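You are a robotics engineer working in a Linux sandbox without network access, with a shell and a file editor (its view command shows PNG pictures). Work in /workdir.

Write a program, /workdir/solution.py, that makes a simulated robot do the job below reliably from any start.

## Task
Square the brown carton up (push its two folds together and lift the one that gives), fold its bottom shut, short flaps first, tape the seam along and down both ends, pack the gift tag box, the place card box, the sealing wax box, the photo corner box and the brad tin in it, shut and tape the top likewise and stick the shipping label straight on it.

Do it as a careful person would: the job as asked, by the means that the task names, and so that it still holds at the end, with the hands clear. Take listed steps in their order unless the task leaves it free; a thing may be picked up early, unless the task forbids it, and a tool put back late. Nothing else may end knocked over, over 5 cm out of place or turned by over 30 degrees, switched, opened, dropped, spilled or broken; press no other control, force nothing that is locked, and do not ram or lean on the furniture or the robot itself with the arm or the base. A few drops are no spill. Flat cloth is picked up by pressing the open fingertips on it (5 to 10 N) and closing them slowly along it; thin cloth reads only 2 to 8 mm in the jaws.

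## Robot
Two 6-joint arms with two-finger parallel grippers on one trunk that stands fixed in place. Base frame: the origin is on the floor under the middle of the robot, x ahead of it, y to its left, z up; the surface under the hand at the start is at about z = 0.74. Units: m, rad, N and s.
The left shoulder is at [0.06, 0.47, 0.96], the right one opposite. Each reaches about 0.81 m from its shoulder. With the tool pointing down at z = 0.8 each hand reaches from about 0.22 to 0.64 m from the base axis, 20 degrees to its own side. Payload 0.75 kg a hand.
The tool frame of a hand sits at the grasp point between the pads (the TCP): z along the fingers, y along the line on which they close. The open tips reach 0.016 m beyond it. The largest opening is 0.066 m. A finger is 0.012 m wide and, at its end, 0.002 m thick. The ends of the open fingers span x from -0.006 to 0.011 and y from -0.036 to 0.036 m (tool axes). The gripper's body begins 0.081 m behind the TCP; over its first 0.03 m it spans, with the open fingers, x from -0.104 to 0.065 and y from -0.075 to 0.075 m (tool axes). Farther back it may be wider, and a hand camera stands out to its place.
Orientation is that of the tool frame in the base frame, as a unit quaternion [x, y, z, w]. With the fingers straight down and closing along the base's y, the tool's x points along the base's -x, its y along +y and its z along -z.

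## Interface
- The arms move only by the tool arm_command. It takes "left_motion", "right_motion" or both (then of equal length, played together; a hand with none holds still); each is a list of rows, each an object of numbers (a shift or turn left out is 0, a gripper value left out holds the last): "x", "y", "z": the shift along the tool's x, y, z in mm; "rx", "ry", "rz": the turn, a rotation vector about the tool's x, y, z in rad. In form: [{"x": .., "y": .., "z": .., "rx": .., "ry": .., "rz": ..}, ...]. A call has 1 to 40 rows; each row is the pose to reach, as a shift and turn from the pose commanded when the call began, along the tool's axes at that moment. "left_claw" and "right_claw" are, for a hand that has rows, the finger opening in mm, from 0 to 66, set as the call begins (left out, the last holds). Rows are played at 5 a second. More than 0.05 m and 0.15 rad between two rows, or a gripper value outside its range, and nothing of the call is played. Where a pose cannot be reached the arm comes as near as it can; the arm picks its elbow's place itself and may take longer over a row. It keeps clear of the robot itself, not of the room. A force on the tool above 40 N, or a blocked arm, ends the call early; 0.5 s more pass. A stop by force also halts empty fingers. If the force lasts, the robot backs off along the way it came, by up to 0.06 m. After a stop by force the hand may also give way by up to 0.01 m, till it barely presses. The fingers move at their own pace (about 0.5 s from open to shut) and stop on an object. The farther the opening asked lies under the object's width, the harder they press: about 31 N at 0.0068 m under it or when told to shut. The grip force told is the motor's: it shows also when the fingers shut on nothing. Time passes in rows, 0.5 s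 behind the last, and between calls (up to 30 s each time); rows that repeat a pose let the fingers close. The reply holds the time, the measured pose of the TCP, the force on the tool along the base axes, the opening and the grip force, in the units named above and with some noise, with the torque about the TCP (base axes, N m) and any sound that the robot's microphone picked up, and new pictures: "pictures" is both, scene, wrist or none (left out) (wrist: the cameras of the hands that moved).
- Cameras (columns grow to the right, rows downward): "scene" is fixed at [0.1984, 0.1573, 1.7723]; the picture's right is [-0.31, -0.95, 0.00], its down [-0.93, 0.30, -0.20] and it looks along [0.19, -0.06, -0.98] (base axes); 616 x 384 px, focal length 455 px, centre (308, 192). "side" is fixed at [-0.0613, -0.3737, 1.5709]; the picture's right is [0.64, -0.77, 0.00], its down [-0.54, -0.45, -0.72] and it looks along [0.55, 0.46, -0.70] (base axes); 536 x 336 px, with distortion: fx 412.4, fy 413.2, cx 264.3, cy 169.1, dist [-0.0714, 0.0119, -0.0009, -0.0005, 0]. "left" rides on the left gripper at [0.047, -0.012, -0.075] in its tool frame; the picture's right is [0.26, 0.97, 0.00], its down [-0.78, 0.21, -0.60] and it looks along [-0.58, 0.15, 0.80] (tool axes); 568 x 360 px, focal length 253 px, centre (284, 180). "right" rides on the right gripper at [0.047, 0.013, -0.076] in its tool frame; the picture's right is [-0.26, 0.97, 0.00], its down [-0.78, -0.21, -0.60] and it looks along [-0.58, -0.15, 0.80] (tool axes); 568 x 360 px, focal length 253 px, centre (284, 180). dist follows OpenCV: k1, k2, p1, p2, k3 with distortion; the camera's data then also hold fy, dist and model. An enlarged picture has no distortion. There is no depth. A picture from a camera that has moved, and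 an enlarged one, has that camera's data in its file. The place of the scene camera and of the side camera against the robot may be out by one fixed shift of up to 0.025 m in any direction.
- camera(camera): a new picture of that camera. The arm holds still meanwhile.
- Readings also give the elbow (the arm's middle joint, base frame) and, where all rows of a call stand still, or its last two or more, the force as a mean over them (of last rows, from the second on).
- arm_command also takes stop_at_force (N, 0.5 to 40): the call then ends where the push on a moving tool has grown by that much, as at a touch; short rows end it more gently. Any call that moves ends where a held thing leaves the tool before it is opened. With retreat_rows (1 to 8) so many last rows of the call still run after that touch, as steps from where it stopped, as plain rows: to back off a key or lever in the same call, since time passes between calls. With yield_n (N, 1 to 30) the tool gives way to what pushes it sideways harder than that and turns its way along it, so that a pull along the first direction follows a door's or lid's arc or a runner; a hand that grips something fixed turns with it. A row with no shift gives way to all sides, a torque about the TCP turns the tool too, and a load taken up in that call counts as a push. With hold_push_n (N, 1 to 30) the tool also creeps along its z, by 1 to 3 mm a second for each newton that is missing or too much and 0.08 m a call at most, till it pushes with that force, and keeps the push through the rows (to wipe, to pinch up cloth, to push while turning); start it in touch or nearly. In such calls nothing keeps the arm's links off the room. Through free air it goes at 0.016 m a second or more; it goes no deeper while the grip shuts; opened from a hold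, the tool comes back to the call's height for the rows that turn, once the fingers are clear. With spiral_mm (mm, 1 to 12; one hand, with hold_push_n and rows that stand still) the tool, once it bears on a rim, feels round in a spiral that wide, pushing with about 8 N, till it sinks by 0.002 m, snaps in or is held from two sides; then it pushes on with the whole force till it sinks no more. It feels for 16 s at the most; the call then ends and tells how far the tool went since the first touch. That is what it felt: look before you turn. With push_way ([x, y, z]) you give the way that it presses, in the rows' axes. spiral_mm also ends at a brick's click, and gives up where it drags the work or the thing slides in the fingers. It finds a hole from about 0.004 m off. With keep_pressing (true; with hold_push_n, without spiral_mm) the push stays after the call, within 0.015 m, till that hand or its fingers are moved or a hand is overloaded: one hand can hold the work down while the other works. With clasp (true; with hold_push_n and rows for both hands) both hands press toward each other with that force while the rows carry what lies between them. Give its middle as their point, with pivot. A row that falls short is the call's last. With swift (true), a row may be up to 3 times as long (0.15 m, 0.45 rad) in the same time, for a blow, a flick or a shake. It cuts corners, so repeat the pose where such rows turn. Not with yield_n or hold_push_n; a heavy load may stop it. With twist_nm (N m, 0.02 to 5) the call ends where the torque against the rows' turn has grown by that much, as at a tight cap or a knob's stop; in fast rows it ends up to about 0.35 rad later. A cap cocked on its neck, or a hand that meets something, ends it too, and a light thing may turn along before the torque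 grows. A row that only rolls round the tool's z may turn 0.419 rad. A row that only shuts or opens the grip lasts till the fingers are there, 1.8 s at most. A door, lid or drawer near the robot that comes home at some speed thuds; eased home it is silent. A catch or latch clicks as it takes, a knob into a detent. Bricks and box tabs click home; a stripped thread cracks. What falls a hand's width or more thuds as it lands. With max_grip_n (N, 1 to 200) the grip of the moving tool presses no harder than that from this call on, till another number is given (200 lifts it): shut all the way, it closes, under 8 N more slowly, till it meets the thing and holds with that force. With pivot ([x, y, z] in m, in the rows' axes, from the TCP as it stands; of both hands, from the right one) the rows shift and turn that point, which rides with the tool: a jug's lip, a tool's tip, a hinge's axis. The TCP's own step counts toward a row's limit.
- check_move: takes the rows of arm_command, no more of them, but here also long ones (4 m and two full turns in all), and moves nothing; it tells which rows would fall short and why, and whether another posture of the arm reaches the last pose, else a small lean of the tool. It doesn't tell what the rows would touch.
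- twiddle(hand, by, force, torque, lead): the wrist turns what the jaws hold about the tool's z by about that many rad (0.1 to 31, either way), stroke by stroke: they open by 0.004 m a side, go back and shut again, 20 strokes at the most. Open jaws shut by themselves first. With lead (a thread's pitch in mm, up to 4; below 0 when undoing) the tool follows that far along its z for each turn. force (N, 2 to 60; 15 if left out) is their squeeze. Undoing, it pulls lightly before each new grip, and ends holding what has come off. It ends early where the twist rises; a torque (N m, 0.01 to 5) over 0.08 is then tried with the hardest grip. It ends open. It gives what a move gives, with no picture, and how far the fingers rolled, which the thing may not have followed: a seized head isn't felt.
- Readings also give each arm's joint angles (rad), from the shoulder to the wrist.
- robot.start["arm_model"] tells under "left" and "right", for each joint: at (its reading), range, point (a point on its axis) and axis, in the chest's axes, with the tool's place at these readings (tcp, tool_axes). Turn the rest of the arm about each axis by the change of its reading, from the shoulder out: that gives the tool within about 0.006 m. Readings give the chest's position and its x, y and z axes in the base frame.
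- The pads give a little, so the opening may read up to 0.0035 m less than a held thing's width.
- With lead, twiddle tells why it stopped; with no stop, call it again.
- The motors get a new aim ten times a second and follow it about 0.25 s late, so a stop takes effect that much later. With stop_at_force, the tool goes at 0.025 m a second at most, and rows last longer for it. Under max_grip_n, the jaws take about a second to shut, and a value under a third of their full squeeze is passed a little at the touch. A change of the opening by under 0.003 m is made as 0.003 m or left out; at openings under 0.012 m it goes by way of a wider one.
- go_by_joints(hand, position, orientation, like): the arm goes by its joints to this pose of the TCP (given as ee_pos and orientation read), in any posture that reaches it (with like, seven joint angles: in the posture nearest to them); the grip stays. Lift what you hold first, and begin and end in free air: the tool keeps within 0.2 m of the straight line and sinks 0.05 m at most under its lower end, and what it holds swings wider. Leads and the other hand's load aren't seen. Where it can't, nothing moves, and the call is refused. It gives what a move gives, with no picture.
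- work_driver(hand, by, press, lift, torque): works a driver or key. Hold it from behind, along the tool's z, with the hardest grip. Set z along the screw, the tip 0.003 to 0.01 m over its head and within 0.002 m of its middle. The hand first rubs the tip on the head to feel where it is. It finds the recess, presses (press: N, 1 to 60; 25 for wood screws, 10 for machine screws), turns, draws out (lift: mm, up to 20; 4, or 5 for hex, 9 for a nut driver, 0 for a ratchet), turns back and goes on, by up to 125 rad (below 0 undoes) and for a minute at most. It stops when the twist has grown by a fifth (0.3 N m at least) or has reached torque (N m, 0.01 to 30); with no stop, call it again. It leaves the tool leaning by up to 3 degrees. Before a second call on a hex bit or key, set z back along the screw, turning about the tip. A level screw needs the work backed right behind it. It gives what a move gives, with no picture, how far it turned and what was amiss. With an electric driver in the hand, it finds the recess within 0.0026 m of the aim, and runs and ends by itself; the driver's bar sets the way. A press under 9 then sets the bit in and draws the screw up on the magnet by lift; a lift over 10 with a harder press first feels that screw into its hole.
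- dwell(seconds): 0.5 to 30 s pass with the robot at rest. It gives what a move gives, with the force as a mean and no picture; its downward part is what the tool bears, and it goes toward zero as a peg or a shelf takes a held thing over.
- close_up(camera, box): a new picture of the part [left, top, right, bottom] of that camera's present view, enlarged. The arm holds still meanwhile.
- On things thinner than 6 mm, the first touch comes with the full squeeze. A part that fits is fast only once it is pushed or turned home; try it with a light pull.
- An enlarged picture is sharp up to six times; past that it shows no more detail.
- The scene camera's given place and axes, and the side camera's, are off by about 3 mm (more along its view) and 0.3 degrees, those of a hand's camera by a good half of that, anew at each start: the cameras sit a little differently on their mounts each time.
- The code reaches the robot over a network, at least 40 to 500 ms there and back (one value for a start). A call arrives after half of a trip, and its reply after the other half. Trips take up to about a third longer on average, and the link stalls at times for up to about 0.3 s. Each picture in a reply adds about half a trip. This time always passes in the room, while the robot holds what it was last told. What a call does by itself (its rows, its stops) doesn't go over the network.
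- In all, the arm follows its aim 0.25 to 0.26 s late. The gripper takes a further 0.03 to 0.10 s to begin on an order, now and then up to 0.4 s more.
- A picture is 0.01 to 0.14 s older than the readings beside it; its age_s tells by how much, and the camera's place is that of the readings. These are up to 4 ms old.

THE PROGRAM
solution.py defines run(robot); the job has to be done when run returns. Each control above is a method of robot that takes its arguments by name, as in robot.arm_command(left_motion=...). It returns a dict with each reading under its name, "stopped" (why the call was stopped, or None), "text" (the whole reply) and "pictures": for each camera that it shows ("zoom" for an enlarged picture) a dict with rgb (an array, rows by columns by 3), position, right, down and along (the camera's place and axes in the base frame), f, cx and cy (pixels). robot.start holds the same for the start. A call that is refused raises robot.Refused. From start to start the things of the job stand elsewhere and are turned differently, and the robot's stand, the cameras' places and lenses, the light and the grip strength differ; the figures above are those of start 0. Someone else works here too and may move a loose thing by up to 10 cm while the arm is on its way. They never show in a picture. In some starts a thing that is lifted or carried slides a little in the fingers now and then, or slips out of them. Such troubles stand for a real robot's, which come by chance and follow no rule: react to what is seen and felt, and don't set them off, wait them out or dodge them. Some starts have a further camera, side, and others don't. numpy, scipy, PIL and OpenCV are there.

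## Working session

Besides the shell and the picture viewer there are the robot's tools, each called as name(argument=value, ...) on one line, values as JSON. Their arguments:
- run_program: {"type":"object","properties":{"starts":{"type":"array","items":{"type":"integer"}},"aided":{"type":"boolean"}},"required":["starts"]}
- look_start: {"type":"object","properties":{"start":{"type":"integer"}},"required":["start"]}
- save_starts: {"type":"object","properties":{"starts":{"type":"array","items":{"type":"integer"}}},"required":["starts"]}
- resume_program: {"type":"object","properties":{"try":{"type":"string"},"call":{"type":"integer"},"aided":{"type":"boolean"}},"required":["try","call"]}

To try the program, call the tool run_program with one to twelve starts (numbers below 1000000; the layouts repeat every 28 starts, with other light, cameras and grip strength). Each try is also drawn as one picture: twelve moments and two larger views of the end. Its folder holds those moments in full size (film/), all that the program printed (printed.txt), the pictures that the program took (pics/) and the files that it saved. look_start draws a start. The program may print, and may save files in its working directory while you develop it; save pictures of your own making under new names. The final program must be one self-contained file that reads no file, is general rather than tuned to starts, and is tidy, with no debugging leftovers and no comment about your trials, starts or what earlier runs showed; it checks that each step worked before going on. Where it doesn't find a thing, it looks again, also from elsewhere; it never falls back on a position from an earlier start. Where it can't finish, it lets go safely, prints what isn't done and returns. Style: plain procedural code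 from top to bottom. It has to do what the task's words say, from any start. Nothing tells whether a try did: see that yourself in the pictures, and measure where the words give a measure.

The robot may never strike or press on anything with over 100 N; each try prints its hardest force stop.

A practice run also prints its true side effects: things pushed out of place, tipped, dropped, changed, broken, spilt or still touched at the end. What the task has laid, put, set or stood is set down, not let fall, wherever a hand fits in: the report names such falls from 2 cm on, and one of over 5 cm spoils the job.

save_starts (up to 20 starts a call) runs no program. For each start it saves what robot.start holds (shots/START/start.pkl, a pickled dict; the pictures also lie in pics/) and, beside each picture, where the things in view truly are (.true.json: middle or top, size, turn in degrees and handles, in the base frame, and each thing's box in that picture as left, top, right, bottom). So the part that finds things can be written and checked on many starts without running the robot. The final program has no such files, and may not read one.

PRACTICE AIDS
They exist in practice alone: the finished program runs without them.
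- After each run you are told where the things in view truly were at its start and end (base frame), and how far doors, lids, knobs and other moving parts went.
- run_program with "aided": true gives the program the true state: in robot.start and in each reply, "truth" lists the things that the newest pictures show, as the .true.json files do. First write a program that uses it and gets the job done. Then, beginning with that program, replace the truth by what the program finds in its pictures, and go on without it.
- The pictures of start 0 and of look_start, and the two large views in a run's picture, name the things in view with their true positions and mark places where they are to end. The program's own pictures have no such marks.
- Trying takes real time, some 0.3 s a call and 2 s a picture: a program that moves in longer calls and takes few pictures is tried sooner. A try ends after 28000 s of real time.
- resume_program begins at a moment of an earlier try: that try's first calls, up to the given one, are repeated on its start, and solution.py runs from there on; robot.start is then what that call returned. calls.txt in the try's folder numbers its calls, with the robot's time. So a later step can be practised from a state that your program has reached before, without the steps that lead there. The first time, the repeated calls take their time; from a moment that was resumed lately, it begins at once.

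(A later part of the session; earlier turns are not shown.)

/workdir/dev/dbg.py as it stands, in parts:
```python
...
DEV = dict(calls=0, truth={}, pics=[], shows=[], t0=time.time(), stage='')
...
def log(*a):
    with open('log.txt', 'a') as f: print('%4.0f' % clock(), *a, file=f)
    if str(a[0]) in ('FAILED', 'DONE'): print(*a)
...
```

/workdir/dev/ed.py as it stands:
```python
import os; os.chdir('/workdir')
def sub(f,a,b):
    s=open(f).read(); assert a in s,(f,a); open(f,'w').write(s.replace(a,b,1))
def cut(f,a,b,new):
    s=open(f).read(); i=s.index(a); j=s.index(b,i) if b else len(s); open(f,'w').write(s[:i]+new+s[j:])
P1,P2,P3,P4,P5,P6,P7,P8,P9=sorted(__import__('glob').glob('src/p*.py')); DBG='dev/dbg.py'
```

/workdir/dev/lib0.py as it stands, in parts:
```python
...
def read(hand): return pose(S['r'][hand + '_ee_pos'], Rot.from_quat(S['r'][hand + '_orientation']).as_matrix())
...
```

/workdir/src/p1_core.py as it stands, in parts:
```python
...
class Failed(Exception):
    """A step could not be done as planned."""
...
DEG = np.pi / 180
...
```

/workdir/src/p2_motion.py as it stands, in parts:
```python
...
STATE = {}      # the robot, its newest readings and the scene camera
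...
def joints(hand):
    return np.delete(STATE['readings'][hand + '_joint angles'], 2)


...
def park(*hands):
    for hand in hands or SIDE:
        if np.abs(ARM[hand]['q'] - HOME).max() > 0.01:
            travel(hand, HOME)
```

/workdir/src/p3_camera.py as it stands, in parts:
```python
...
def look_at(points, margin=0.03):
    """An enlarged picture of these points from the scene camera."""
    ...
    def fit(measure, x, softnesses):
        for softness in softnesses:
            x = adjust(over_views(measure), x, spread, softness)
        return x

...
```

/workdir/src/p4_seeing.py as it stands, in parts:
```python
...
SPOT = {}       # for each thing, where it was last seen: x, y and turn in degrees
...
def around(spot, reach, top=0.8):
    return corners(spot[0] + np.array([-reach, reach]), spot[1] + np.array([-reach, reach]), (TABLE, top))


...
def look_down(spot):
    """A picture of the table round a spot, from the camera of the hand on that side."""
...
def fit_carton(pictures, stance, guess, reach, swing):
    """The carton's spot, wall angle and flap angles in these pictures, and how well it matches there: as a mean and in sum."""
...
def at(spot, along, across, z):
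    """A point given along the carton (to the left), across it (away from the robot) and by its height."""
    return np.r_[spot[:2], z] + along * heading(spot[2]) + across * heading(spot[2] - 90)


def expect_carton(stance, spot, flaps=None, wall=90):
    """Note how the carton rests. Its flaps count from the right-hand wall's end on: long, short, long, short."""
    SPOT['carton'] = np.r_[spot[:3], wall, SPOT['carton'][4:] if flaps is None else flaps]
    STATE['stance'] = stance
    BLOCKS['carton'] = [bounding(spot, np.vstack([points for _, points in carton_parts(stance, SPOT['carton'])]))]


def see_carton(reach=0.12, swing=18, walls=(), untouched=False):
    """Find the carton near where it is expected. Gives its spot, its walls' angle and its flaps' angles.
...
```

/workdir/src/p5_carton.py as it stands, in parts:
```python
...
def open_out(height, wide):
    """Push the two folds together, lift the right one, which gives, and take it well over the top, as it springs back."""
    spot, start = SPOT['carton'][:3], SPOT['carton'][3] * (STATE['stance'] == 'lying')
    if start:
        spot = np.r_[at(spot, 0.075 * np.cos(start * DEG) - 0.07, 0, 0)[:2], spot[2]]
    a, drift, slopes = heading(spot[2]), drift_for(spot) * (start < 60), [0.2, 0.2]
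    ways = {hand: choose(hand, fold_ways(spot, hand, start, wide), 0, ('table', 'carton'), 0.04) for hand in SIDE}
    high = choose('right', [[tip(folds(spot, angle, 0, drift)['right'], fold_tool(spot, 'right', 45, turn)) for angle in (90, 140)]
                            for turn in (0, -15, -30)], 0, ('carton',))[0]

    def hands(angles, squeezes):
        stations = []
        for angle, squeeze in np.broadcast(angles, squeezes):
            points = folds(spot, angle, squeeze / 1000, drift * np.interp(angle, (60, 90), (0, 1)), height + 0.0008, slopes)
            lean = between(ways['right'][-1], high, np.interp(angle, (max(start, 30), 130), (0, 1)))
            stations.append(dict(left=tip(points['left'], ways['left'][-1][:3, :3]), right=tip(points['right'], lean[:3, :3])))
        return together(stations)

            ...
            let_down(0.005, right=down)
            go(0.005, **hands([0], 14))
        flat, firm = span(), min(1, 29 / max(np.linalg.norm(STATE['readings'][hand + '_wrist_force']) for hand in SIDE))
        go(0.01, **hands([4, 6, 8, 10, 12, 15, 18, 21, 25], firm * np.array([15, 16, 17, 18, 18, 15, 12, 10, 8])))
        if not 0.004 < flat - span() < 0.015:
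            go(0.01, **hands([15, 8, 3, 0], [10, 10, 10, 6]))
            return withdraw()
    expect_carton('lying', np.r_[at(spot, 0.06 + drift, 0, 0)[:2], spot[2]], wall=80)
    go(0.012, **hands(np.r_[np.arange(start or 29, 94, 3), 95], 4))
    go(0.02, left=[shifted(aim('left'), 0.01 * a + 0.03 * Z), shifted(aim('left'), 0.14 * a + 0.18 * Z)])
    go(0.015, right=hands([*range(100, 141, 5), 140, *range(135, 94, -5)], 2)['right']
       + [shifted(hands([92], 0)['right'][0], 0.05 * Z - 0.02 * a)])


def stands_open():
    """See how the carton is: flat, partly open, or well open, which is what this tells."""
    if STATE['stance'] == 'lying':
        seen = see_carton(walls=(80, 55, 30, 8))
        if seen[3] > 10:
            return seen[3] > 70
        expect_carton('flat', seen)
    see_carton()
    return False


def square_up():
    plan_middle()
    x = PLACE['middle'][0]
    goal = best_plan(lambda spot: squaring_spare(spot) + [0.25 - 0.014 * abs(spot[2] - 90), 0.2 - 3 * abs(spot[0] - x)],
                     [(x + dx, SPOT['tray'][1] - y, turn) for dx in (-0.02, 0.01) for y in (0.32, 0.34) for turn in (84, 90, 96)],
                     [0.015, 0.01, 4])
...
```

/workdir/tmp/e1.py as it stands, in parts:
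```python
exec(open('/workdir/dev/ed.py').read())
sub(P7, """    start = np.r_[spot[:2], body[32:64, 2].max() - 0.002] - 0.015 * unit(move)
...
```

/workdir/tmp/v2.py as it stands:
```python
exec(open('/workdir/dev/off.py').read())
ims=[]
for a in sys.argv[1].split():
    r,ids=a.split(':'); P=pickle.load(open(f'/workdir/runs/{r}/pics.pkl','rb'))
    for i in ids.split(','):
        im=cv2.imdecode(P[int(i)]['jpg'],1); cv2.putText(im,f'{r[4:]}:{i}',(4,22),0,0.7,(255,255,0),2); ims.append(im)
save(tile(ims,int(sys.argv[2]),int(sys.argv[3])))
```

```bash
cd /workdir; grep -v "scene \|offsets" runs/184_start202/log.txt | cut -c1-190 | head -48; awk '$1>88 && $1<142' runs/184_start202/moves.txt | cut -c1-150 | head -50; ./mc 184_start202
```

```text
  88 MARK look_round call 62 real 52
  88 carton 25 flat [449 -57] 103.5 [90  0  0  0  0] m0.94 d [-52 -11] 
  88 carton 26 flat [449 -57] 103.5 [90  0  0  0  0] m0.94 d [1 0] 
  88 MARK square_up call 69 real 57
  88 carton 27 flat [450 -57] 103.8 [90  0  0  0  0] m0.94 d [0 0] 
 101 carton 28 flat [450 -57] 103.8 [90  0  0  0  0] m0.63 d [0 0] 
 108 carton 29 flat [392 -51] 100.8 [90  0  0  0  0] m0.66 d [ 5 -3] 
 113 carton 30 flat [392 -50] 100.8 [90  0  0  0  0] m0.87 d [0 1] 
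 146 carton 31 flat [395 -83] 106.8 [90  0  0  0  0] m0.89 d [  3 -32] 
 154 carton 32 flat [396 -84] 106.8 [90  0  0  0  0] m0.63 d [ 0 -1] 
 160 carton 33 flat [391 -51] 102.8 [90  0  0  0  0] m0.66 d [ 4 -3] 
 165 carton 34 flat [391 -51] 102.8 [90  0  0  0  0] m0.87 d [0 0] 
 198 carton 35 flat [394 -78] 107.3 [90  0  0  0  0] m0.89 d [  3 -27] 
 206 carton 36 flat [395 -79] 107.6 [90  0  0  0  0] m0.64 d [1 0] 
 212 carton 37 flat [394 -51] 102.3 [90  0  0  0  0] m0.67 d [ 7 -3] 
 217 carton 38 flat [394 -52] 102.6 [90  0  0  0  0] m0.87 d [ 0 -1] 
 245 carton 39 lying [391 -33] 101.8 [28  0 -8  2  0] m0.84 d [-2 18] 
 245 carton 39 lying [392 -34] 101.3 [27  0 -4  4  1] m0.84 d [-2 17] 
 245 carton 39 lying [391 -34] 101.6 [25  2 -4  3  1] m0.85 d [-2 17] 
 245 carton 39 lying [391 -34] 101.3 [24 -2 -3  2  1] m0.84 d [-2 17] 
 252 carton 40 lying [391 -34] 101.6 [24  1 -3  2  2] m0.85 d [0 0] 
 274 carton 41 lying [412 -91] 106.3 [ 34  26  -7   3 -11] m0.88 d [ 21 -55] 
 274 carton 41 lying [412 -91] 106.6 [31 25 -6  4 -8] m0.88 d [ 20 -56] 
 274 carton 41 lying [412 -92] 106.3 [ 29  24  -4   1 -10] m0.88 d [ 20 -56] 
 274 carton 41 lying [412 -97] 105.6 [ 0 -7  0  5  0] m0.88 d [ 21 -61] 
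 274 carton 42 lying [413 -92] 106.3 [29 18 -4  4  0] m0.87 d [1 0] 
 281 carton 43 lying [412 -92] 106.1 [29 24 -4  4 -9] m0.88 d [-1  0] 
 304 carton 44 lying [ 419 -109] 109.3 [ 43  32  -4   2 -19] m0.87 d [ 15 -49] 
 304 carton 44 lying [ 420 -109] 109.3 [ 43  31  -4   2 -20] m0.87 d [ 16 -49] 
 304 carton 44 lying [ 422 -119] 109.3 [30 25 -5  1 -9] m0.84 d [ 18 -58] 
 304 carton 44 lying [ 421 -123] 108.3 [ 0 -4 -1  6  0] m0.84 d [ 18 -63] 
 304 carton 45 lying [ 422 -119] 109.3 [ 30  24  -4   1 -10] m0.84 d [1 1] 
 311 carton 46 lying [ 422 -118] 109.1 [ 30  25  -3   1 -10] m0.84 d [0 0] 
 334 carton 47 lying [ 418 -117] 110.8 [ 46  33  -5   3 -21] m0.85 d [ 14 -50] 
 334 carton 47 lying [ 419 -119] 110.8 [ 43  32  -5   1 -17] m0.84 d [ 15 -53] 
 334 carton 47 lying [ 422 -129] 110.3 [ 30  25  -6   1 -12] m0.82 d [ 18 -62] 
 334 carton 47 lying [ 424 -138] 109.8 [-5 -4  0  7 -2] m0.83 d [ 20 -71] 
 334 carton 48 lying [ 422 -129] 110.3 [ 30  25  -5   3 -11] m0.82 d [0 0] 
 342 carton 49 lying [ 422 -128] 110.3 [ 30  25  -3   1 -12] m0.82 d [0 1] 
 365 carton 50 lying [ 412 -119] 113.3 [ 53  39  -2   1 -29] m0.86 d [  9 -42] 
 365 carton 50 lying [ 415 -123] 113.8 [ 49  36  -5   3 -21] m0.84 d [ 12 -46] 
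 365 carton 50 lying [ 422 -140] 113.8 [24 20 -5  2 -5] m0.79 d [ 19 -63] 
 365 carton 50 lying [ 421 -141] 113.1 [4 1 0 5 0] m0.79 d [ 18 -63] 
 365 carton 51 lying [ 421 -140] 113.1 [ 4 -1  0  5  0] m0.79 d [0 1] 
 365 carton 52 flat [ 423 -144] 113.1 [90  0  0  0  0] m0.81 d [ 2 -3] 
 376 carton 53 flat [ 423 -143] 113.1 [90  0  0  0  0] m0.56 d [0 0] 
 384 carton 54 flat [393 -54] 102.3 [90  0  0  0  0] m0.67 d [ 7 -6] 
 388 carton 55 flat [393 -54] 102.3 [90  0  0  0  0] m0.88 d [0 0] 
 100.9 73 l [433  11 817] err [ 1.3 -1.3  0.8] push [0. 0. 0.] F [-2.  4.  2.] w0.0
 100.9 73 r [ 466 -125  817] err [ 0.6  1.9 -0.5] push [0. 0. 0.] F [-9. -9.  2.] w0.0
 102.1 75 l [433  11 769] err [-0.4  0.8 -0.7] push [0. 0. 0.] F [ 2. -2.  3.] w0.0
 102.1 75 r [ 466 -125  769] err [-1.4  0.   0.6] push [0. 0. 0.] F [4. 3. 4.] w0.0
 103.0 76 l [433  11 757] err [-4.3  5.4 -4.9] push [-0. -0. -6.] F [ 0.  2. 19.] w0.0
 103.0 76 r [ 466 -125  757] err [-4.9 -2.1 -0.4] push [-0. -0. -6.] F [-4. -4. 23.] w0.0
 106.0 77 l [376  21 757] err [ 1.1  2.9 -3.4] push [-0. -0. -6.] F [ 3. -4.  6.] w0.0
 106.0 77 r [ 397 -117  757] err [ 4.5 -4.1  0.2] push [-0. -0. -6.] F [15.  8.  4.] w0.0
 106.8 78 l [375  18 757] err [ 1.3  5.7 -3.9] push [-0. -0. -6.] F [-4.  8. 11.] w0.0
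 106.8 78 r [ 393 -113  757] err [ 7.5 -8.1 -0.4] push [-0. -0. -6.] F [13.  3.  4.] w0.0
 108.2 79 l [375  18 837] err [ 1.  -1.  -0.3] push [0. 0. 0.] F [-0.  1. -6.] w0.0
 108.2 79 r [ 393 -113  837] err [-1.2  1.3 -0.8] push [0. 0. 0.] F [-2. -0. -8.] w0.0
 113.0 83 l [331 133 822] err [1.5 0.4 0.7] push [0. 0. 0.] F [ 9. -6. -4.] w0.0
 113.0 83 r [ 404 -244  829] err [ 0.3 -0.5  1.4] push [0. 0. 0.] F [ 8.  2. -2.] w0.0
 114.8 85 l [331 133 756] err [-1.   3.2 -2.3] push [0. 0. 0.] F [-4.  6.  5.] w0.0
 114.8 85 r [ 404 -244  763] err [1.7 0.3 0.9] push [0. 0. 0.] F [4. 1. 4.] w0.0
 116.1 86 l [331 133 742] err [ 3.2 -1.4  2.3] push [0. 0. 0.] F [-1.  2.  4.] w0.0
 116.1 86 r [ 404 -244  750] err [1.5 0.5 2.9] push [0. 0. 0.] F [-2. -2.  5.] w0.0
 116.9 87 l [331 133 742] err [ 2.1 -1.7  0.8] push [0. 0. 0.] F [-5.  2.  4.] w0.0
 116.9 87 r [ 404 -244  750] err [-0.  -0.1 -1.2] push [0. 0. 0.] F [-4. -1.  4.] w0.0
 117.6 88 l [331 133 742] err [ 2.8 -1.2  0.8] push [0. 0. 0.] F [-3.  2.  4.] w0.0
 118.4 89 l [331 133 742] err [ 1.3  0.  -0.8] push [0. 0. 0.] F [-4.  4.  4.] w0.0
 120.0 90 l [332 117 743] err [-0.3  2.7 -2.9] push [0. 0. 0.] F [-5.  9.  4.] w0.0
 121.3 91 l [329 106 745] err [ 4.5 10.8 -4.9] push [0. 0. 0.] F [-9. 25. 15.] w0.0
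 121.3 91 r [ 394 -232  750] err [  9.6 -16.7  -3.4] push [0. 0. 0.] F [ 15. -13.  -8.] w0.0
 122.5 92 l [333 119 743] err [-0.2  0.3 -2.7] push [0. 0. 0.] F [ 5. -3. -0.] w0.0
 122.5 92 r [ 402 -242  750] err [ 2.  -3.5 -0.5] push [0. 0. 0.] F [-11.  -7.   3.] w0.0
 124.0 93 r [ 404 -247  764] err [3.8 0.6 3.3] push [0. 0. 0.] F [ 8.  2. -8.] w0.0
 125.2 94 r [ 404 -244  750] err [1.8 0.9 4.2] push [0. 0. 0.] F [-9. -5.  6.] w0.0
 126.0 95 r [ 404 -244  750] err [ 0.4  0.2 -0.7] push [0. 0. 0.] F [-7. -3.  6.] w0.0
 127.3 96 l [329 106 745] err [-0.5 -1.7 -1.4] push [0. 0. 0.] F [-4.  6.  4.] w0.0
 127.3 96 r [ 394 -232  753] err [-0.6  0.4  0.2] push [0. 0. 0.] F [11.  3. -7.] w0.0
 128.7 97 l [333 119 743] err [-2.4 -3.6 -2.3] push [0. 0. 0.] F [ 4. -7. -5.] w0.0
 128.7 97 r [ 402 -242  750] err [-1.2  0.7 -0.8] push [0. 0. 0.] F [-12.  -2.   6.] w0.0
 130.3 98 r [ 404 -247  764] err [ 0.2 -0.6 -1.7] push [0. 0. 0.] F [ 1.  1. -8.] w0.0
 131.4 99 r [ 404 -244  750] err [1.7 1.9 2.6] push [0. 0. 0.] F [-9. -4.  5.] w0.0
 132.2 100 r [ 404 -244  750] err [2.1 2.  0. ] push [0. 0. 0.] F [-6. -2.  6.] w0.0
 133.6 101 l [329 106 745] err [ 1.4  1.2 -1.4] push [0. 0. 0.] F [-4.  8.  5.] w0.0
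 133.6 101 r [ 394 -232  749] err [2.  0.7 0.5] push [0. 0. 0.] F [ 9.  1. -5.] w0.0
 136.0 102 l [331 113 744] err [-0.4  1.4 -4. ] push [0. 0. 0.] F [ 3. -4. -3.] w0.0
 136.0 102 r [ 396 -223  806] err [ 0.3 -0.6  0.4] push [0. 0. 0.] F [-2. -2. -8.] w0.0
 138.2 103 l [332 115 744] err [-0.8  0.9 -3.2] push [0. 0. 0.] F [ 5. -7. -5.] w0.0
 138.2 103 r [ 400 -239  750] err [-1.6 -0.3  0.3] push [0. 0. 0.] F [-10.  -2.   7.] w0.0
 139.4 104 l [336 130 741] err [-1.3 -1.3 -0.6] push [0. 0. 0.] F [ 4. -7. -5.] w0.0
 139.4 104 r [ 409 -251  750] err [-2.7  2.7 -0.2] push [0. 0. 0.] F [-11.  -1.   7.] w0.0
 141.8 105 l [333 146 826] err [ 3.   0.3 -0.7] push [0. 0. 0.] F [-1. -1. -6.] w0.0
 141.8 105 r [ 412 -266  836] err [ 1.2  0.5 -0.9] push [0. 0. 0.] F [-2.  0. -7.] w0.0
look_round:62 square_up:62 stand_on_top:279
```

```bash
cd /workdir; grep -v "scene \|offsets" runs/184_start202/log.txt | cut -c1-190 | tail -n +49; grep "STOP" runs/184_start202/log.txt | cut -c1-200; awk '$1>228 && $1<272' runs/184_start202/moves.txt | cut -c1-110 | sed 's/push \[[^]]*\]//' ; python3 tmp/v2.py "184_start202:39,41,44,50,54,56" 3 400
```

```text
 404 STOP arm_command stopped in row 23 (left hand): the force on the tool passed its limit at 40 l [344  67 740] F[  5 -10  -4] r [ 397 -165  895] F[0 0 1]
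 405 FAILED square_up square_up Failed stopped in row 23 (left hand): the force on the tool passed its limit at 40 N (t ['square_up:1455', 'open_out:1421', 'go:445', 'play:2667', 'play:403',
 413 carton 56 lying [405 -94] 102.1 [44 -5 -3  4 -1] m0.87 d [ 12 -41] 
 413 carton 56 lying [405 -93] 102.3 [45 -5 -2  1 -6] m0.87 d [ 11 -39] 
 413 carton 56 lying [405 -94] 102.3 [43 -2 -2  4  0] m0.87 d [ 12 -40] 
 413 carton 56 lying [405 -94] 102.3 [43  0 -2  3  2] m0.87 d [ 11 -41] 
 413 carton 57 lying [405 -94] 102.1 [43 -1 -2  6 -1] m0.87 d [0 0] 
 422 carton 58 lying [405 -94] 102.1 [43 -1 -2  2  0] m0.87 d [0 0] {'lw': 40}
 444 carton 59 lying [399 -78] 102.1 [75 -6 -2  1 -5] m0.86 d [  1 -18] 
 444 carton 59 lying [399 -77] 101.6 [74 -7  0  2 -6] m0.85 d [  2 -17] 
 444 carton 59 lying [399 -78] 102.1 [74 -4 -1  0 -4] m0.85 d [  1 -17] 
 444 carton 59 lying [343 -62] 134.6 [ 8 -5  0  3  2] m0.57 d [-54  -2] 
 444 MARK stand_on_top call 280 real 266
 444 DONE []
 404 STOP arm_command stopped in row 23 (left hand): the force on the tool passed its limit at 40 l [344  67 740] F[  5 -10  -4] r [ 397 -165  895] F[0 0 1]
 232.2 168 l [342  57 746] err [ 1.9 -2.   4.4]  F [-4.  7.  6.] w0.0
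 232.2 168 r [ 385 -140  888] err [-0.4  0.2  1.2]  F [-7. -5.  1.] w0.0
 235.2 169 l [312 193 926] err [0.5 1.3 0.8]  F [ 6. -5. -3.] w0.0
 240.4 170 r [ 394 -170  938] err [ 0.1 -0.2  1.2]  F [-2.  0. -7.] w0.0
 251.8 176 l [332 160 820] err [-1.5  0.  -0.6]  F [1. 1. 4.] w0.0
 251.8 176 r [ 411 -225  884] err [ 0.8  0.4 -0.2]  F [-10.  -5.   1.] w0.0
 253.7 178 l [332 160 754] err [-3.3  2.2 -1.9]  F [-5.  5.  5.] w0.0
 253.7 178 r [ 411 -225  818] err [-0.7  0.8  1.5]  F [5. 1. 4.] w0.0
 254.9 179 l [332 160 740] err [ 1.9 -2.9  4.8]  F [-2.  3.  5.] w0.0
 254.9 179 r [ 411 -225  804] err [0.5 0.6 3.1]  F [4. 1. 4.] w0.0
 255.6 180 l [332 160 740] err [-0.5 -1.3  0.2]  F [-4.  3.  4.] w0.0
 255.6 180 r [ 411 -225  804] err [-0.7  0.4 -0.7]  F [2. 1. 6.] w0.0
 261.4 181 l [342  73 746] err [-1.2  1.2 -2.2]  F [-4.  8.  5.] w0.0
 261.4 181 r [ 382 -124  889] err [ 0.4 -0.9 -0.6]  F [-9. -5.  2.] w0.0
 264.4 182 l [314 210 926] err [-1.4 -0.3 -3.9]  F [ 7. -6. -2.] w0.0
 269.6 183 r [ 391 -155  938] err [ 1.  -0.3 -1.4]  F [-1.  0. -7.] w0.0
```

View /workdir/tmp/a.png

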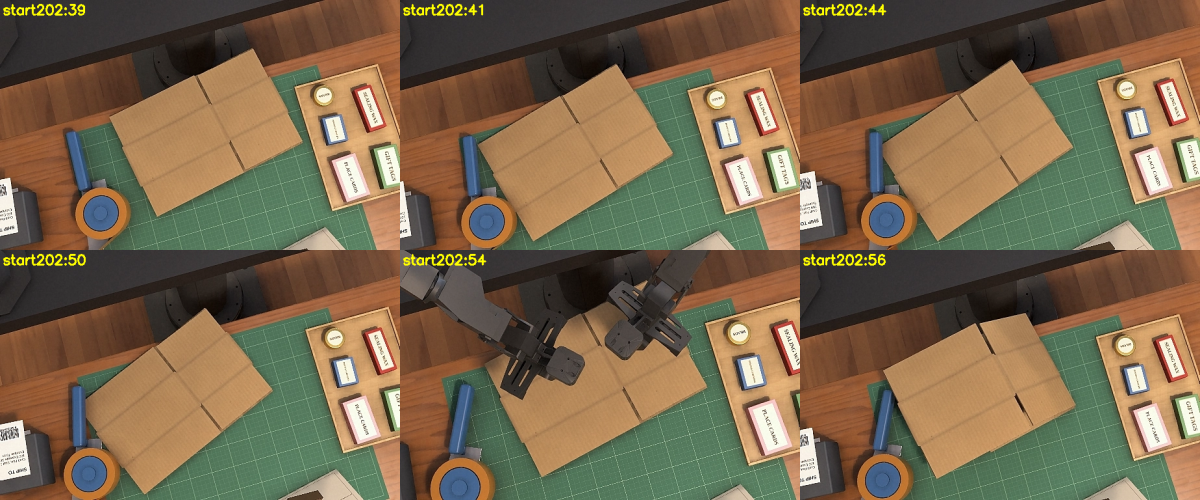

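```bash
cd /workdir; python3 - <<'E'
import glob,re
n=0
for f in sorted(glob.glob('/workdir/runs/*/log.txt')):
    run=f.split('/')[-2]
    if int(run[:3])<128: continue
    t=open(f).read()
    m=re.search(r'MARK square_up.*?(MARK stand_on_top|\Z)',t,re.S)
    if not m: continue
    n+=1; s=m.group(0)
    pics={}
    for mm in re.finditer(r'carton (\d+) lying \[[^\]]*\] [\d.-]+ \[ *(-?\d+)',s): pics.setdefault(mm.group(1),int(mm.group(2)))
    stops=[l[:5]+l[21:52]+l[92:150] for l in s.split('\n') if 'STOP' in l]
    if len(pics)>1 or stops: print(run,list(pics.values()),stops)
print(n)
E
sed -n '/^def carton_parts/,$p' src/p4_seeing.py
```

```text
128_start63 [76] [' 109  stopped in row 2 (left hand): t 40  l [395 184 754] F[ 4 -1  1] r [ 376 -197  750] F[-2 ', ' 138  stopped in row 2 (left hand): t 40  l [390 188 753] F[ 3 -2  1] r [ 373 -191  748] F[-1 ']
128_start67 [] [' 118  stopped in row 22 (left hand):at 40 l [382 189 744] F[1 2 2] r [376 -59 894] F[2 0 4]', ' 154  stopped in row 2 (right hand):at 40 l [412  93 764] F[ 3 -4  3] r [425 -41 785] F[-1  1 ', ' 183  stopped in row 2 (right hand):at 50 l [408  60 770] F[-3  2  1] r [425 -73 789] F[-3 -2 ', ' 210  stopped in row 2 (right hand):at 48 l [409  60 768] F[0 0 2] r [425 -72 788] F[2 2 1]']
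128_start81 [79, 65, 80] []
142_start67 [48, 34, 34, 50, 30, 32, 77] [' 379  stopped in row 23 (right hand) at 4 l [384 193 741] F[0 2 0] r [379 -54 895] F[6 4 3]']
143_start67 [] [' 107  stopped in row 6 (left hand): t 40  l [310 173 742] F[1 2 4] r [ 364 -193  770] F[ 0 -4 ', ' 149  stopped in row 4 (left hand): t 41  l [305 173 742] F[0 1 4] r [ 366 -193  759] F[ 1 -2 ', ' 250  stopped in row 5 (left hand): t 40  l [296 163 740] F[2 0 2] r [ 382 -198  768] F[-1 -3 ', ' 346  stopped in row 6 (left hand): t 40  l [298 162 742] F[ 1 -1  2] r [ 378 -199  772] F[ 0 ']
151_start97 [44, 76] []
157_start117 [76] [' 106  stopped in row 5 (left hand): t 43  l [349 200 744] F[ 3 -4  0] r [ 386 -180  748] F[-1 ', ' 131  stopped in row 6 (left hand): t 44  l [347 198 743] F[ 2 -2 -1] r [ 387 -185  748] F[-1 ']
184_start202 [28, 24, 34, 29, 29, 43, 30, 30, 46, 30, 30, 53, 4, 44, 43, 43, 75] [' 404  stopped in row 23 (left hand):at 40 l [344  67 740] F[  5 -10  -4] r [ 397 -165  895] F[']
90
def carton_parts(stance, x):
    """The carton's panels. x holds its spot, the angle between its walls and how far each flap of the open end is shut."""
    if stance == 'flat':
        return [(1, apply(placed(x), corners((-0.185, 0.185), (-0.123, 0.123), (TABLE, TABLE + 0.009))))]
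    axes, middle, shut = STANCES[stance]
    side = BREADTH * heading(min(x[3], 91) if stance == 'lying' else x[3])
    ring = np.array([-LENGTH * X - side, LENGTH * X - side, LENGTH * X + side, -LENGTH * X + side]) / 2
    T = placed(x, middle - (stance == 'lying') * (BREADTH - side[1]) / 2) @ pose([0, 0, 0], axes)
    panels = []
    for k in range(4):
        edge = ring[[k, (k + 1) % 4]]
        inward = np.cross(Z, unit(edge[1] - edge[0]))
        hinge = edge + 0.004 * unit(edge[1] - edge[0]) * [[1], [-1]]
        panels.append(np.vstack([edge + HEIGHT / 2 * Z, edge - HEIGHT / 2 * Z]))
        for end, angle in ((1, x[4 + k] * DEG), (-1, shut * DEG)):
            out = FLAP[k % 2] * (end * Z * np.cos(angle) + inward * np.sin(angle))
            panels.append(np.vstack([hinge, hinge + out]) + end * HEIGHT / 2 * Z)
    return [(1, apply(T, panel)) for panel in panels]


def card_clue(picture):
    """Where a picture shows the carton. Before the mat, all that is brown is taken for it."""
    mat = mat_pixels(picture, -0.01)
    others = paint(picture, [(1, apply(placed(spot), corners((-a - 0.004, a + 0.004), (-b - 0.004, b + 0.004), (TABLE, top))))
                             for name in ('tray', 'tape gun') for spot, a, b, top in BLOCKS.get(name, [])])
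    first = CAMERA['scene']['whole']
    behind = sample(first, share(first, 'card'), ground_of(picture))
    brown = np.where(mat, share(picture, 'card wood orange'), share(picture, 'card') * (1 - behind) - 0.4 * share(picture, 'wood'))
    return brown * (others == 0) - share(picture, 'mat green blue') - 0.5 * share(picture, 'white')


def fit_carton(pictures, stance, guess, reach, swing):
    """The carton's spot, wall angle and flap angles in these pictures, and how well it matches there: as a mean and in sum."""
    clues = [[card_clue(picture)] for picture in pictures]
    area = sum(np.count_nonzero(paint(picture, carton_parts(stance, guess))) for picture in pictures)
    spread = np.array([10] + [20] * 4)

    def score(x):
        if abs(x[2] - guess[2]) > swing + 15:
            return -np.inf
        parts = carton_parts(stance, x)
        seen = sum(agreement(picture, parts, fields)[0] for picture, fields in zip(pictures, clues))
        return seen / area - 0.002 * np.sum(((x - guess)[3:] / spread) ** 2)

    x = guess
    if reach:
        x = scan(pictures[0], lambda y: carton_parts(stance, y), clues[0], guess, reach, np.arange(-swing, swing + 1, 6))
    x = climb(score, x, [0.008, 0.008, 4] + [0] * 5, 2)
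    x = climb(score, x, [0.004, 0.004, 2] + [8 * (stance != 'flat')] * 5, 4)
    total, match = agreement(pictures[0], carton_parts(stance, x), clues[0])
    return x, match, total


def at(spot, along, across, z):
    """A point given along the carton (to the left), across it (away from the robot) and by its height."""
    return np.r_[spot[:2], z] + along * heading(spot[2]) + across * heading(spot[2] - 90)


def expect_carton(stance, spot, flaps=None, wall=90):
    """Note how the carton rests. Its flaps count from the right-hand wall's end on: long, short, long, short."""
    SPOT['carton'] = np.r_[spot[:3], wall, SPOT['carton'][4:] if flaps is None else flaps]
    STATE['stance'] = stance
    BLOCKS['carton'] = [bounding(spot, np.vstack([points for _, points in carton_parts(stance, SPOT['carton'])]))]


def see_carton(reach=0.12, swing=18, walls=(), untouched=False):
    """Find the carton near where it is expected. Gives its spot, its walls' angle and its flaps' angles.

    If it is untouched since the last look, it is taken to have moved only where it matches better elsewhere."""
    stance, guess = STATE['stance'], SPOT['carton']
    for wider in (0, 0.1):
        picture = look_at(around(guess, 0.14 + reach / 2 + wider, BLOCKS['carton'][0][3]), 0)
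        seen, match, _ = max((fit_carton([picture], stance, np.r_[guess[:3], wall, guess[4:]], reach + wider, swing + 300 * wider)
                              for wall in walls or guess[3:4]), key=lambda fit: fit[2])
        if untouched and agreement(picture, carton_parts(stance, guess), [card_clue(picture)])[1] > match:
            seen = guess
        if np.linalg.norm((seen - guess)[:2]) > 0.04:
            picture = look_at(around(seen, 0.18, BLOCKS['carton'][0][3]), 0)
            seen, match, _ = fit_carton([picture], stance, np.r_[seen[:4], guess[4:]], 0, 0)
        if match > 0.2:
            expect_carton(stance, seen, wall=seen[3])
            return seen
        park(*[hand for hand in SIDE if not len(ARM[hand]['held'])])
    raise Failed('the carton is not to be seen')


def look_round():
    """Find all the things of the job. The tray, whose colour is much like the table's, is found by the things that fill it."""
    x, y = STATE['mat']
    look_for('tape gun', (x, y - 0.28, 0), 0.2)
    look_for('label', (x - 0.05, y - 0.45, 0), 0.2, 56)
    picture = look_at(around((x - 0.03, y + 0.35), 0.2), 0)
    for name in ITEMS:
        remember(name, find(name, picture, (x - 0.03, y + 0.35, 0), 0.22, 40)[0])
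    outlines = np.vstack([apply(placed(SPOT[name]), shape_of(name)[0][0][1]) for name in ITEMS])
    remember('tray', bounding((0, 0, np.median([SPOT[name][2] for name in ITEMS])), outlines)[0])
    find_leaflet()
    BLOCKS.pop('unknown', None)
    expect_carton('flat', (x - 0.04, y, 90), np.zeros(4))
    see_carton(0.2, 42)
```

```bash
cd /workdir; python3 - <<'E'
import glob,re,numpy as np
rows=[]
for f in sorted(glob.glob('/workdir/runs/*/moves.txt')):
    run=f.split('/')[-2]
    if int(run[:3])<162: continue
    L=open(f).read().split('\n')
    num=lambda l:[[float(x) for x in g.split()] for g in re.findall(r'\[([^\]]*)\]',l)]
    for i in range(1,min(len(L)-2,400)):
        if ' r [' in L[i] and ' l [' in L[i-1] and ' l [' in L[i+1] and L[i].split()[1]==L[i-1].split()[1]:
            l,r,n=num(L[i-1]),num(L[i]),num(L[i+1])
            if 744<=l[0][2]<=747 and 885<=r[0][2]<=891 and n[0][2]>920:
                rows.append((run,l[0],l[1],l[3],r[1],r[3]))
for r in rows[::2]: print(r[0][:3],r[0][9:],*[np.round(x).astype(int) for x in r[1:]])
F=np.array([np.linalg.norm(r[3]) for r in rows]); print(len(F),np.percentile(F,[10,50,75,90,100]))
E
grep -n "^def tool" -A8 src/p*.py; grep -n "^def hand_points" -A14 src/p*.py
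```

```text
162 120 [386 226 745] [4 8 0] [-8 16  5] [ 7 -8 -4] [-11 -25   1]
162 122 [404 147 746] [ 0  8 -5] [-8 15  4] [ 10 -10  -1] [ -8 -17   1]
162 124 [356 155 746] [ 3  8 -3] [  5   5 -10] [ 7 -8  1] [ -9 -19   2]
162 126 [341 242 746] [ 3  6 -2] [ 1 10 -8] [ 7 -9 -3] [-10 -24   0]
162 128 [339 226 746] [ 5  7 -2] [ 5  8 -9] [  9 -10  -5] [-11 -23   0]
162 130 [405 184 746] [ 9 11 -3] [ 6 11 -9] [ 10 -14  -7] [-11 -26   0]
166 131 [401  19 746] [ 4  8 -5] [-5 13  3] [  5 -10  -2] [-11 -16   2]
166 133 [350 258 746] [ 2  6 -3] [  2   9 -10] [ 11 -10  -4] [ -6 -20   2]
166 135 [336 170 746] [ 0  9 -5] [ 6  7 -9] [ 7 -8 -4] [ -9 -19   2]
166 137 [390  21 746] [ 4  8 -5] [-11  19   4] [  7 -12   0] [ -6 -14   1]
166 140 [355 158 746] [ 2  6 -3] [-4 12  4] [  8 -11 -11] [ -8 -17   2]
166 142 [351 236 746] [ 7 10 -2] [ 4 15 -9] [ 15 -16  -8] [ -8 -30   2]
167 146 [355  61 746] [ 2  7 -6] [-7 16  5] [  6 -11  -4] [ -9 -17   1]
167 150 [401 148 746] [ 2  7 -4] [-10  13   4] [  9 -11  -4] [ -9 -15   2]
167 155 [347 219 746] [4 6 0] [ 7  7 -9] [  8 -12  -4] [ -8 -22   1]
167 159 [397  20 746] [ 4  8 -5] [-9 17  4] [  4 -10  -4] [-11 -14   2]
167 165 [360  20 746] [ 5  8 -5] [-8 19  4] [ 3 -8 -6] [ -9 -16   3]
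167 167 [390  72 746] [ 5  7 -3] [-8 17  5] [  7 -10   0] [ -9 -16   2]
173 169 [326 121 746] [ 1  9 -5] [ 3  6 -7] [ 6 -8 -4] [ -7 -17   2]
173 171 [335 245 746] [4 6 0] [ 2 11 -9] [ 11 -12  -7] [ -7 -23   1]
173 173 [339 165 746] [ 2  7 -4] [ 6  7 -9] [ 8 -9 -1] [ -7 -21   1]
173 175 [341 144 746] [ 3  8 -3] [ 5  6 -9] [  7 -10  -2] [ -7 -19   3]
173 179 [307 168 746] [ 1  9 -4] [-9 20  2] [ 10 -15  -9] [ -7 -25   2]
173 192 [362 192 746] [ 3  9 -3] [ 6  7 -8] [  6 -10  -8] [ -8 -18   2]
175 120 [391 238 745] [ 7 12  1] [-6 21  4] [  5 -12  -9] [-12 -31   0]
175 122 [404 148 746] [2 1 2] [-7  7  6] [-2 -1 -3] [-9 -7  2]
175 123 [310 168 746] [ 0  7 -5] [-3 16 -4] [ 14 -16  -6] [ -4 -23   3]
175 125 [372 118 746] [ 2  6 -3] [-8 15  5] [ 7 -9 -7] [ -8 -18   1]
175 127 [337 248 746] [5 5 0] [ 5  9 -9] [ 11 -11  -3] [ -8 -25   1]
175 129 [362 111 746] [ 6 10 -6] [-4 17  4] [ 4 -9 -4] [-10 -21   2]
175 131 [400  19 746] [ 6  7 -1] [-10  16   4] [  4 -10  -2] [-11 -14   1]
181 121 [399  80 746] [ 6  9 -4] [-7 16  4] [ 5 -9 -3] [ -9 -18   1]
181 123 [317 170 746] [ 3  7 -2] [-6 17  0] [ 14 -14  -5] [ -5 -24   1]
181 127 [352 233 746] [ 3  7 -3] [ 2 12 -9] [ 11 -11  -3] [-10 -25   1]
181 132 [353 142 746] [ 3  8 -3] [ 7  4 -9] [ 7 -9 -3] [ -8 -18   2]
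181 134 [334 189 746] [ 0  8 -4] [  6   7 -10] [ 5 -9 -6] [ -7 -21   2]
181 136 [365 189 746] [ 1  8 -4] [  7   3 -10] [ 8 -9  0] [ -8 -16   2]
184 197 [326 119 746] [ 0  9 -6] [ 2  7 -6] [  6 -10  -2] [ -6 -18   1]
184 202 [342  73 746] [-1  1 -2] [-4  8  5] [ 0 -1 -1] [-9 -5  2]
184 202 [340  34 746] [ 0 -2  1] [ 3 -5 -5] [ 2 -1  1] [-8 -5  2]
184 202 [347  48 746] [ 2  5 -6] [-9 19  6] [  7 -14  -6] [ -9 -21   1]
81 [10.24695077 14.69693846 18.16590212 20.1246118  24.10394159]
src/p1_core.py:90:def tool(azimuth, tilt, roll=0):
src/p1_core.py-91-    """Tool axes: the fingers lean by tilt from straight down toward azimuth; with no roll they close level."""
src/p1_core.py-92-    return rot(Z, azimuth * DEG) @ rot(Y, np.pi - tilt * DEG) @ rot(Z, roll * DEG)
src/p1_core.py-93-
src/p1_core.py-94-
src/p1_core.py-95-def tip(p, R):
src/p1_core.py-96-    """The tool pose that puts the fingertips at p."""
src/p1_core.py-97-    return pose(p - 0.016 * R[:, 2], R)
src/p1_core.py-98-
src/p1_core.py:182:def hand_points(hand, opening):
src/p1_core.py-183-    """Points on the outside of a hand, in its tool frame: rail, two cameras, motor, wrist and fingers."""
src/p1_core.py-184-    y = -0.012 * SIDE[hand]
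src/p1_core.py-185-    parts = [shell((-0.022, 0.022), (-0.075, 0.075), (-0.1, -0.072), 0.03),
src/p1_core.py-186-             shell((0.036, 0.062), (y - 0.018, y + 0.018), (-0.09, -0.066), 0.04),
src/p1_core.py-187-             shell((-0.098, -0.065), (-0.022, 0.022), (-0.135, -0.098), 0.04),
src/p1_core.py-188-             shell((-0.122, -0.098), (-0.022, 0.022), (-0.135, -0.115), 0.05),
src/p1_core.py-189-             shell((-0.07, 0.036), (-0.03, 0.03), (-0.15, -0.113), 0.04),
src/p1_core.py-190-             shell((-0.035, 0.035), (-0.035, 0.035), (-0.235, -0.15), 0.04)]
src/p1_core.py-191-    for z in (0.016, 0.004, -0.012, -0.03, -0.046, -0.06):
src/p1_core.py-192-        t = min(1, (0.016 - z) / 0.062)
src/p1_core.py-193-        outer = opening / 2 + 0.002 + 0.023 * t
src/p1_core.py-194-        parts.append(corners((-0.004 - 0.023 * t, 0.008 + 0.019 * t), (-outer, outer), (z,)))
src/p1_core.py-195-    return np.vstack(parts)
```

```bash
cd /workdir; python3 - <<'E'
exec(open('/workdir/dev/ed.py').read())
sub(P5,"""        spot = np.r_[at(spot, 0.075 * np.cos(start * DEG) - 0.07, 0, 0)[:2], spot[2]]
""","""        spot, start = np.r_[at(spot, 0.075 * np.cos(start * DEG) - 0.07, 0, 0)[:2], spot[2]], start - 7
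""")
sub(P5,"""    go(0.012, **hands(np.r_[np.arange(start or 29, 94, 3), 95], 4))
""","""    angles = np.r_[np.arange(start or 29, 88, 3), 89]
    go(0.012, **hands(angles, np.interp(angles, (40, 80), (10 if start else 4, 4))))
""")
sub(P5,"hands([*range(100, 141, 5), 140,","hands([*range(95, 141, 5), 140,")
sub(P5,'''    """See how the carton is: flat, partly open, or well open, which is what this tells."""
    if STATE['stance'] == 'lying':
        seen = see_carton(walls=(80, 55, 30, 8))
        if seen[3] > 10:
            return seen[3] > 70
        expect_carton('flat', seen)
''','''    """See how the carton is: flat, partly open, or well open, which is what this tells.

    From far above, the first two look much alike, so a hand's camera is asked as well."""
    if STATE['stance'] == 'lying':
        seen = see_carton(walls=(80, 55, 30, 8))
        if seen[3] > 70:
            return True
        pictures = [look_at(around(seen, 0.2, 0.9), 0), look_down(seen)][::-1]
        park()
        seen = max((fit_carton(pictures, 'lying', np.r_[seen[:3], wall, np.zeros(4)], 0, 0) for wall in (5, 25, 45, 65)),
                   key=lambda fit: fit[2])[0]
        expect_carton('lying' if seen[3] > 12 else 'flat', seen, np.zeros(4), seen[3])
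        if seen[3] > 12:
            return seen[3] > 70
''')
E
cat > tmp/extra.py <<'E'
_go = go
def go(step=0.03, *a, **k):
    if DEV['stage'] == 'square_up' and step == 0.012 and 'left' in k and 'right' in k and len(k['left']) > 15 and not DEV.get('sab'):
        DEV['sab'] = 1; kind = int(abs(joints('left')).sum() * 1e4) % 4
        n = [0, 12, 17, 99][kind]; log('SABOTAGE', n)
        if n: _go(step, *a, **{h: v[:n] for h, v in k.items()})
        raise Failed('sabotage')
    return _go(step, *a, **k)
_stands_open = stands_open
def stands_open():
    r = _stands_open(); t = DEV['truth'].get('brown carton left wall', {}); log('OPEN', r, STATE['stance'], round(SPOT['carton'][3]), 'true', t.get('now'), DEV['calls'] - t.get('when', 0)); return r
E
grep -n "^def go" -A3 src/p2_motion.py; ./mk stand_on_top
```

```text
243:def go(step=0.03, turn=0.1, hold=0, **ways):
244-    """Move the named hands along straight lines to a pose, or through a list of poses."""
245-    ways = {hand: [way] if isinstance(way, np.ndarray) else way for hand, way in ways.items()}
246-    paths = trace({hand: ARM[hand]['q'] for hand in ways}, ways, step, turn)
```

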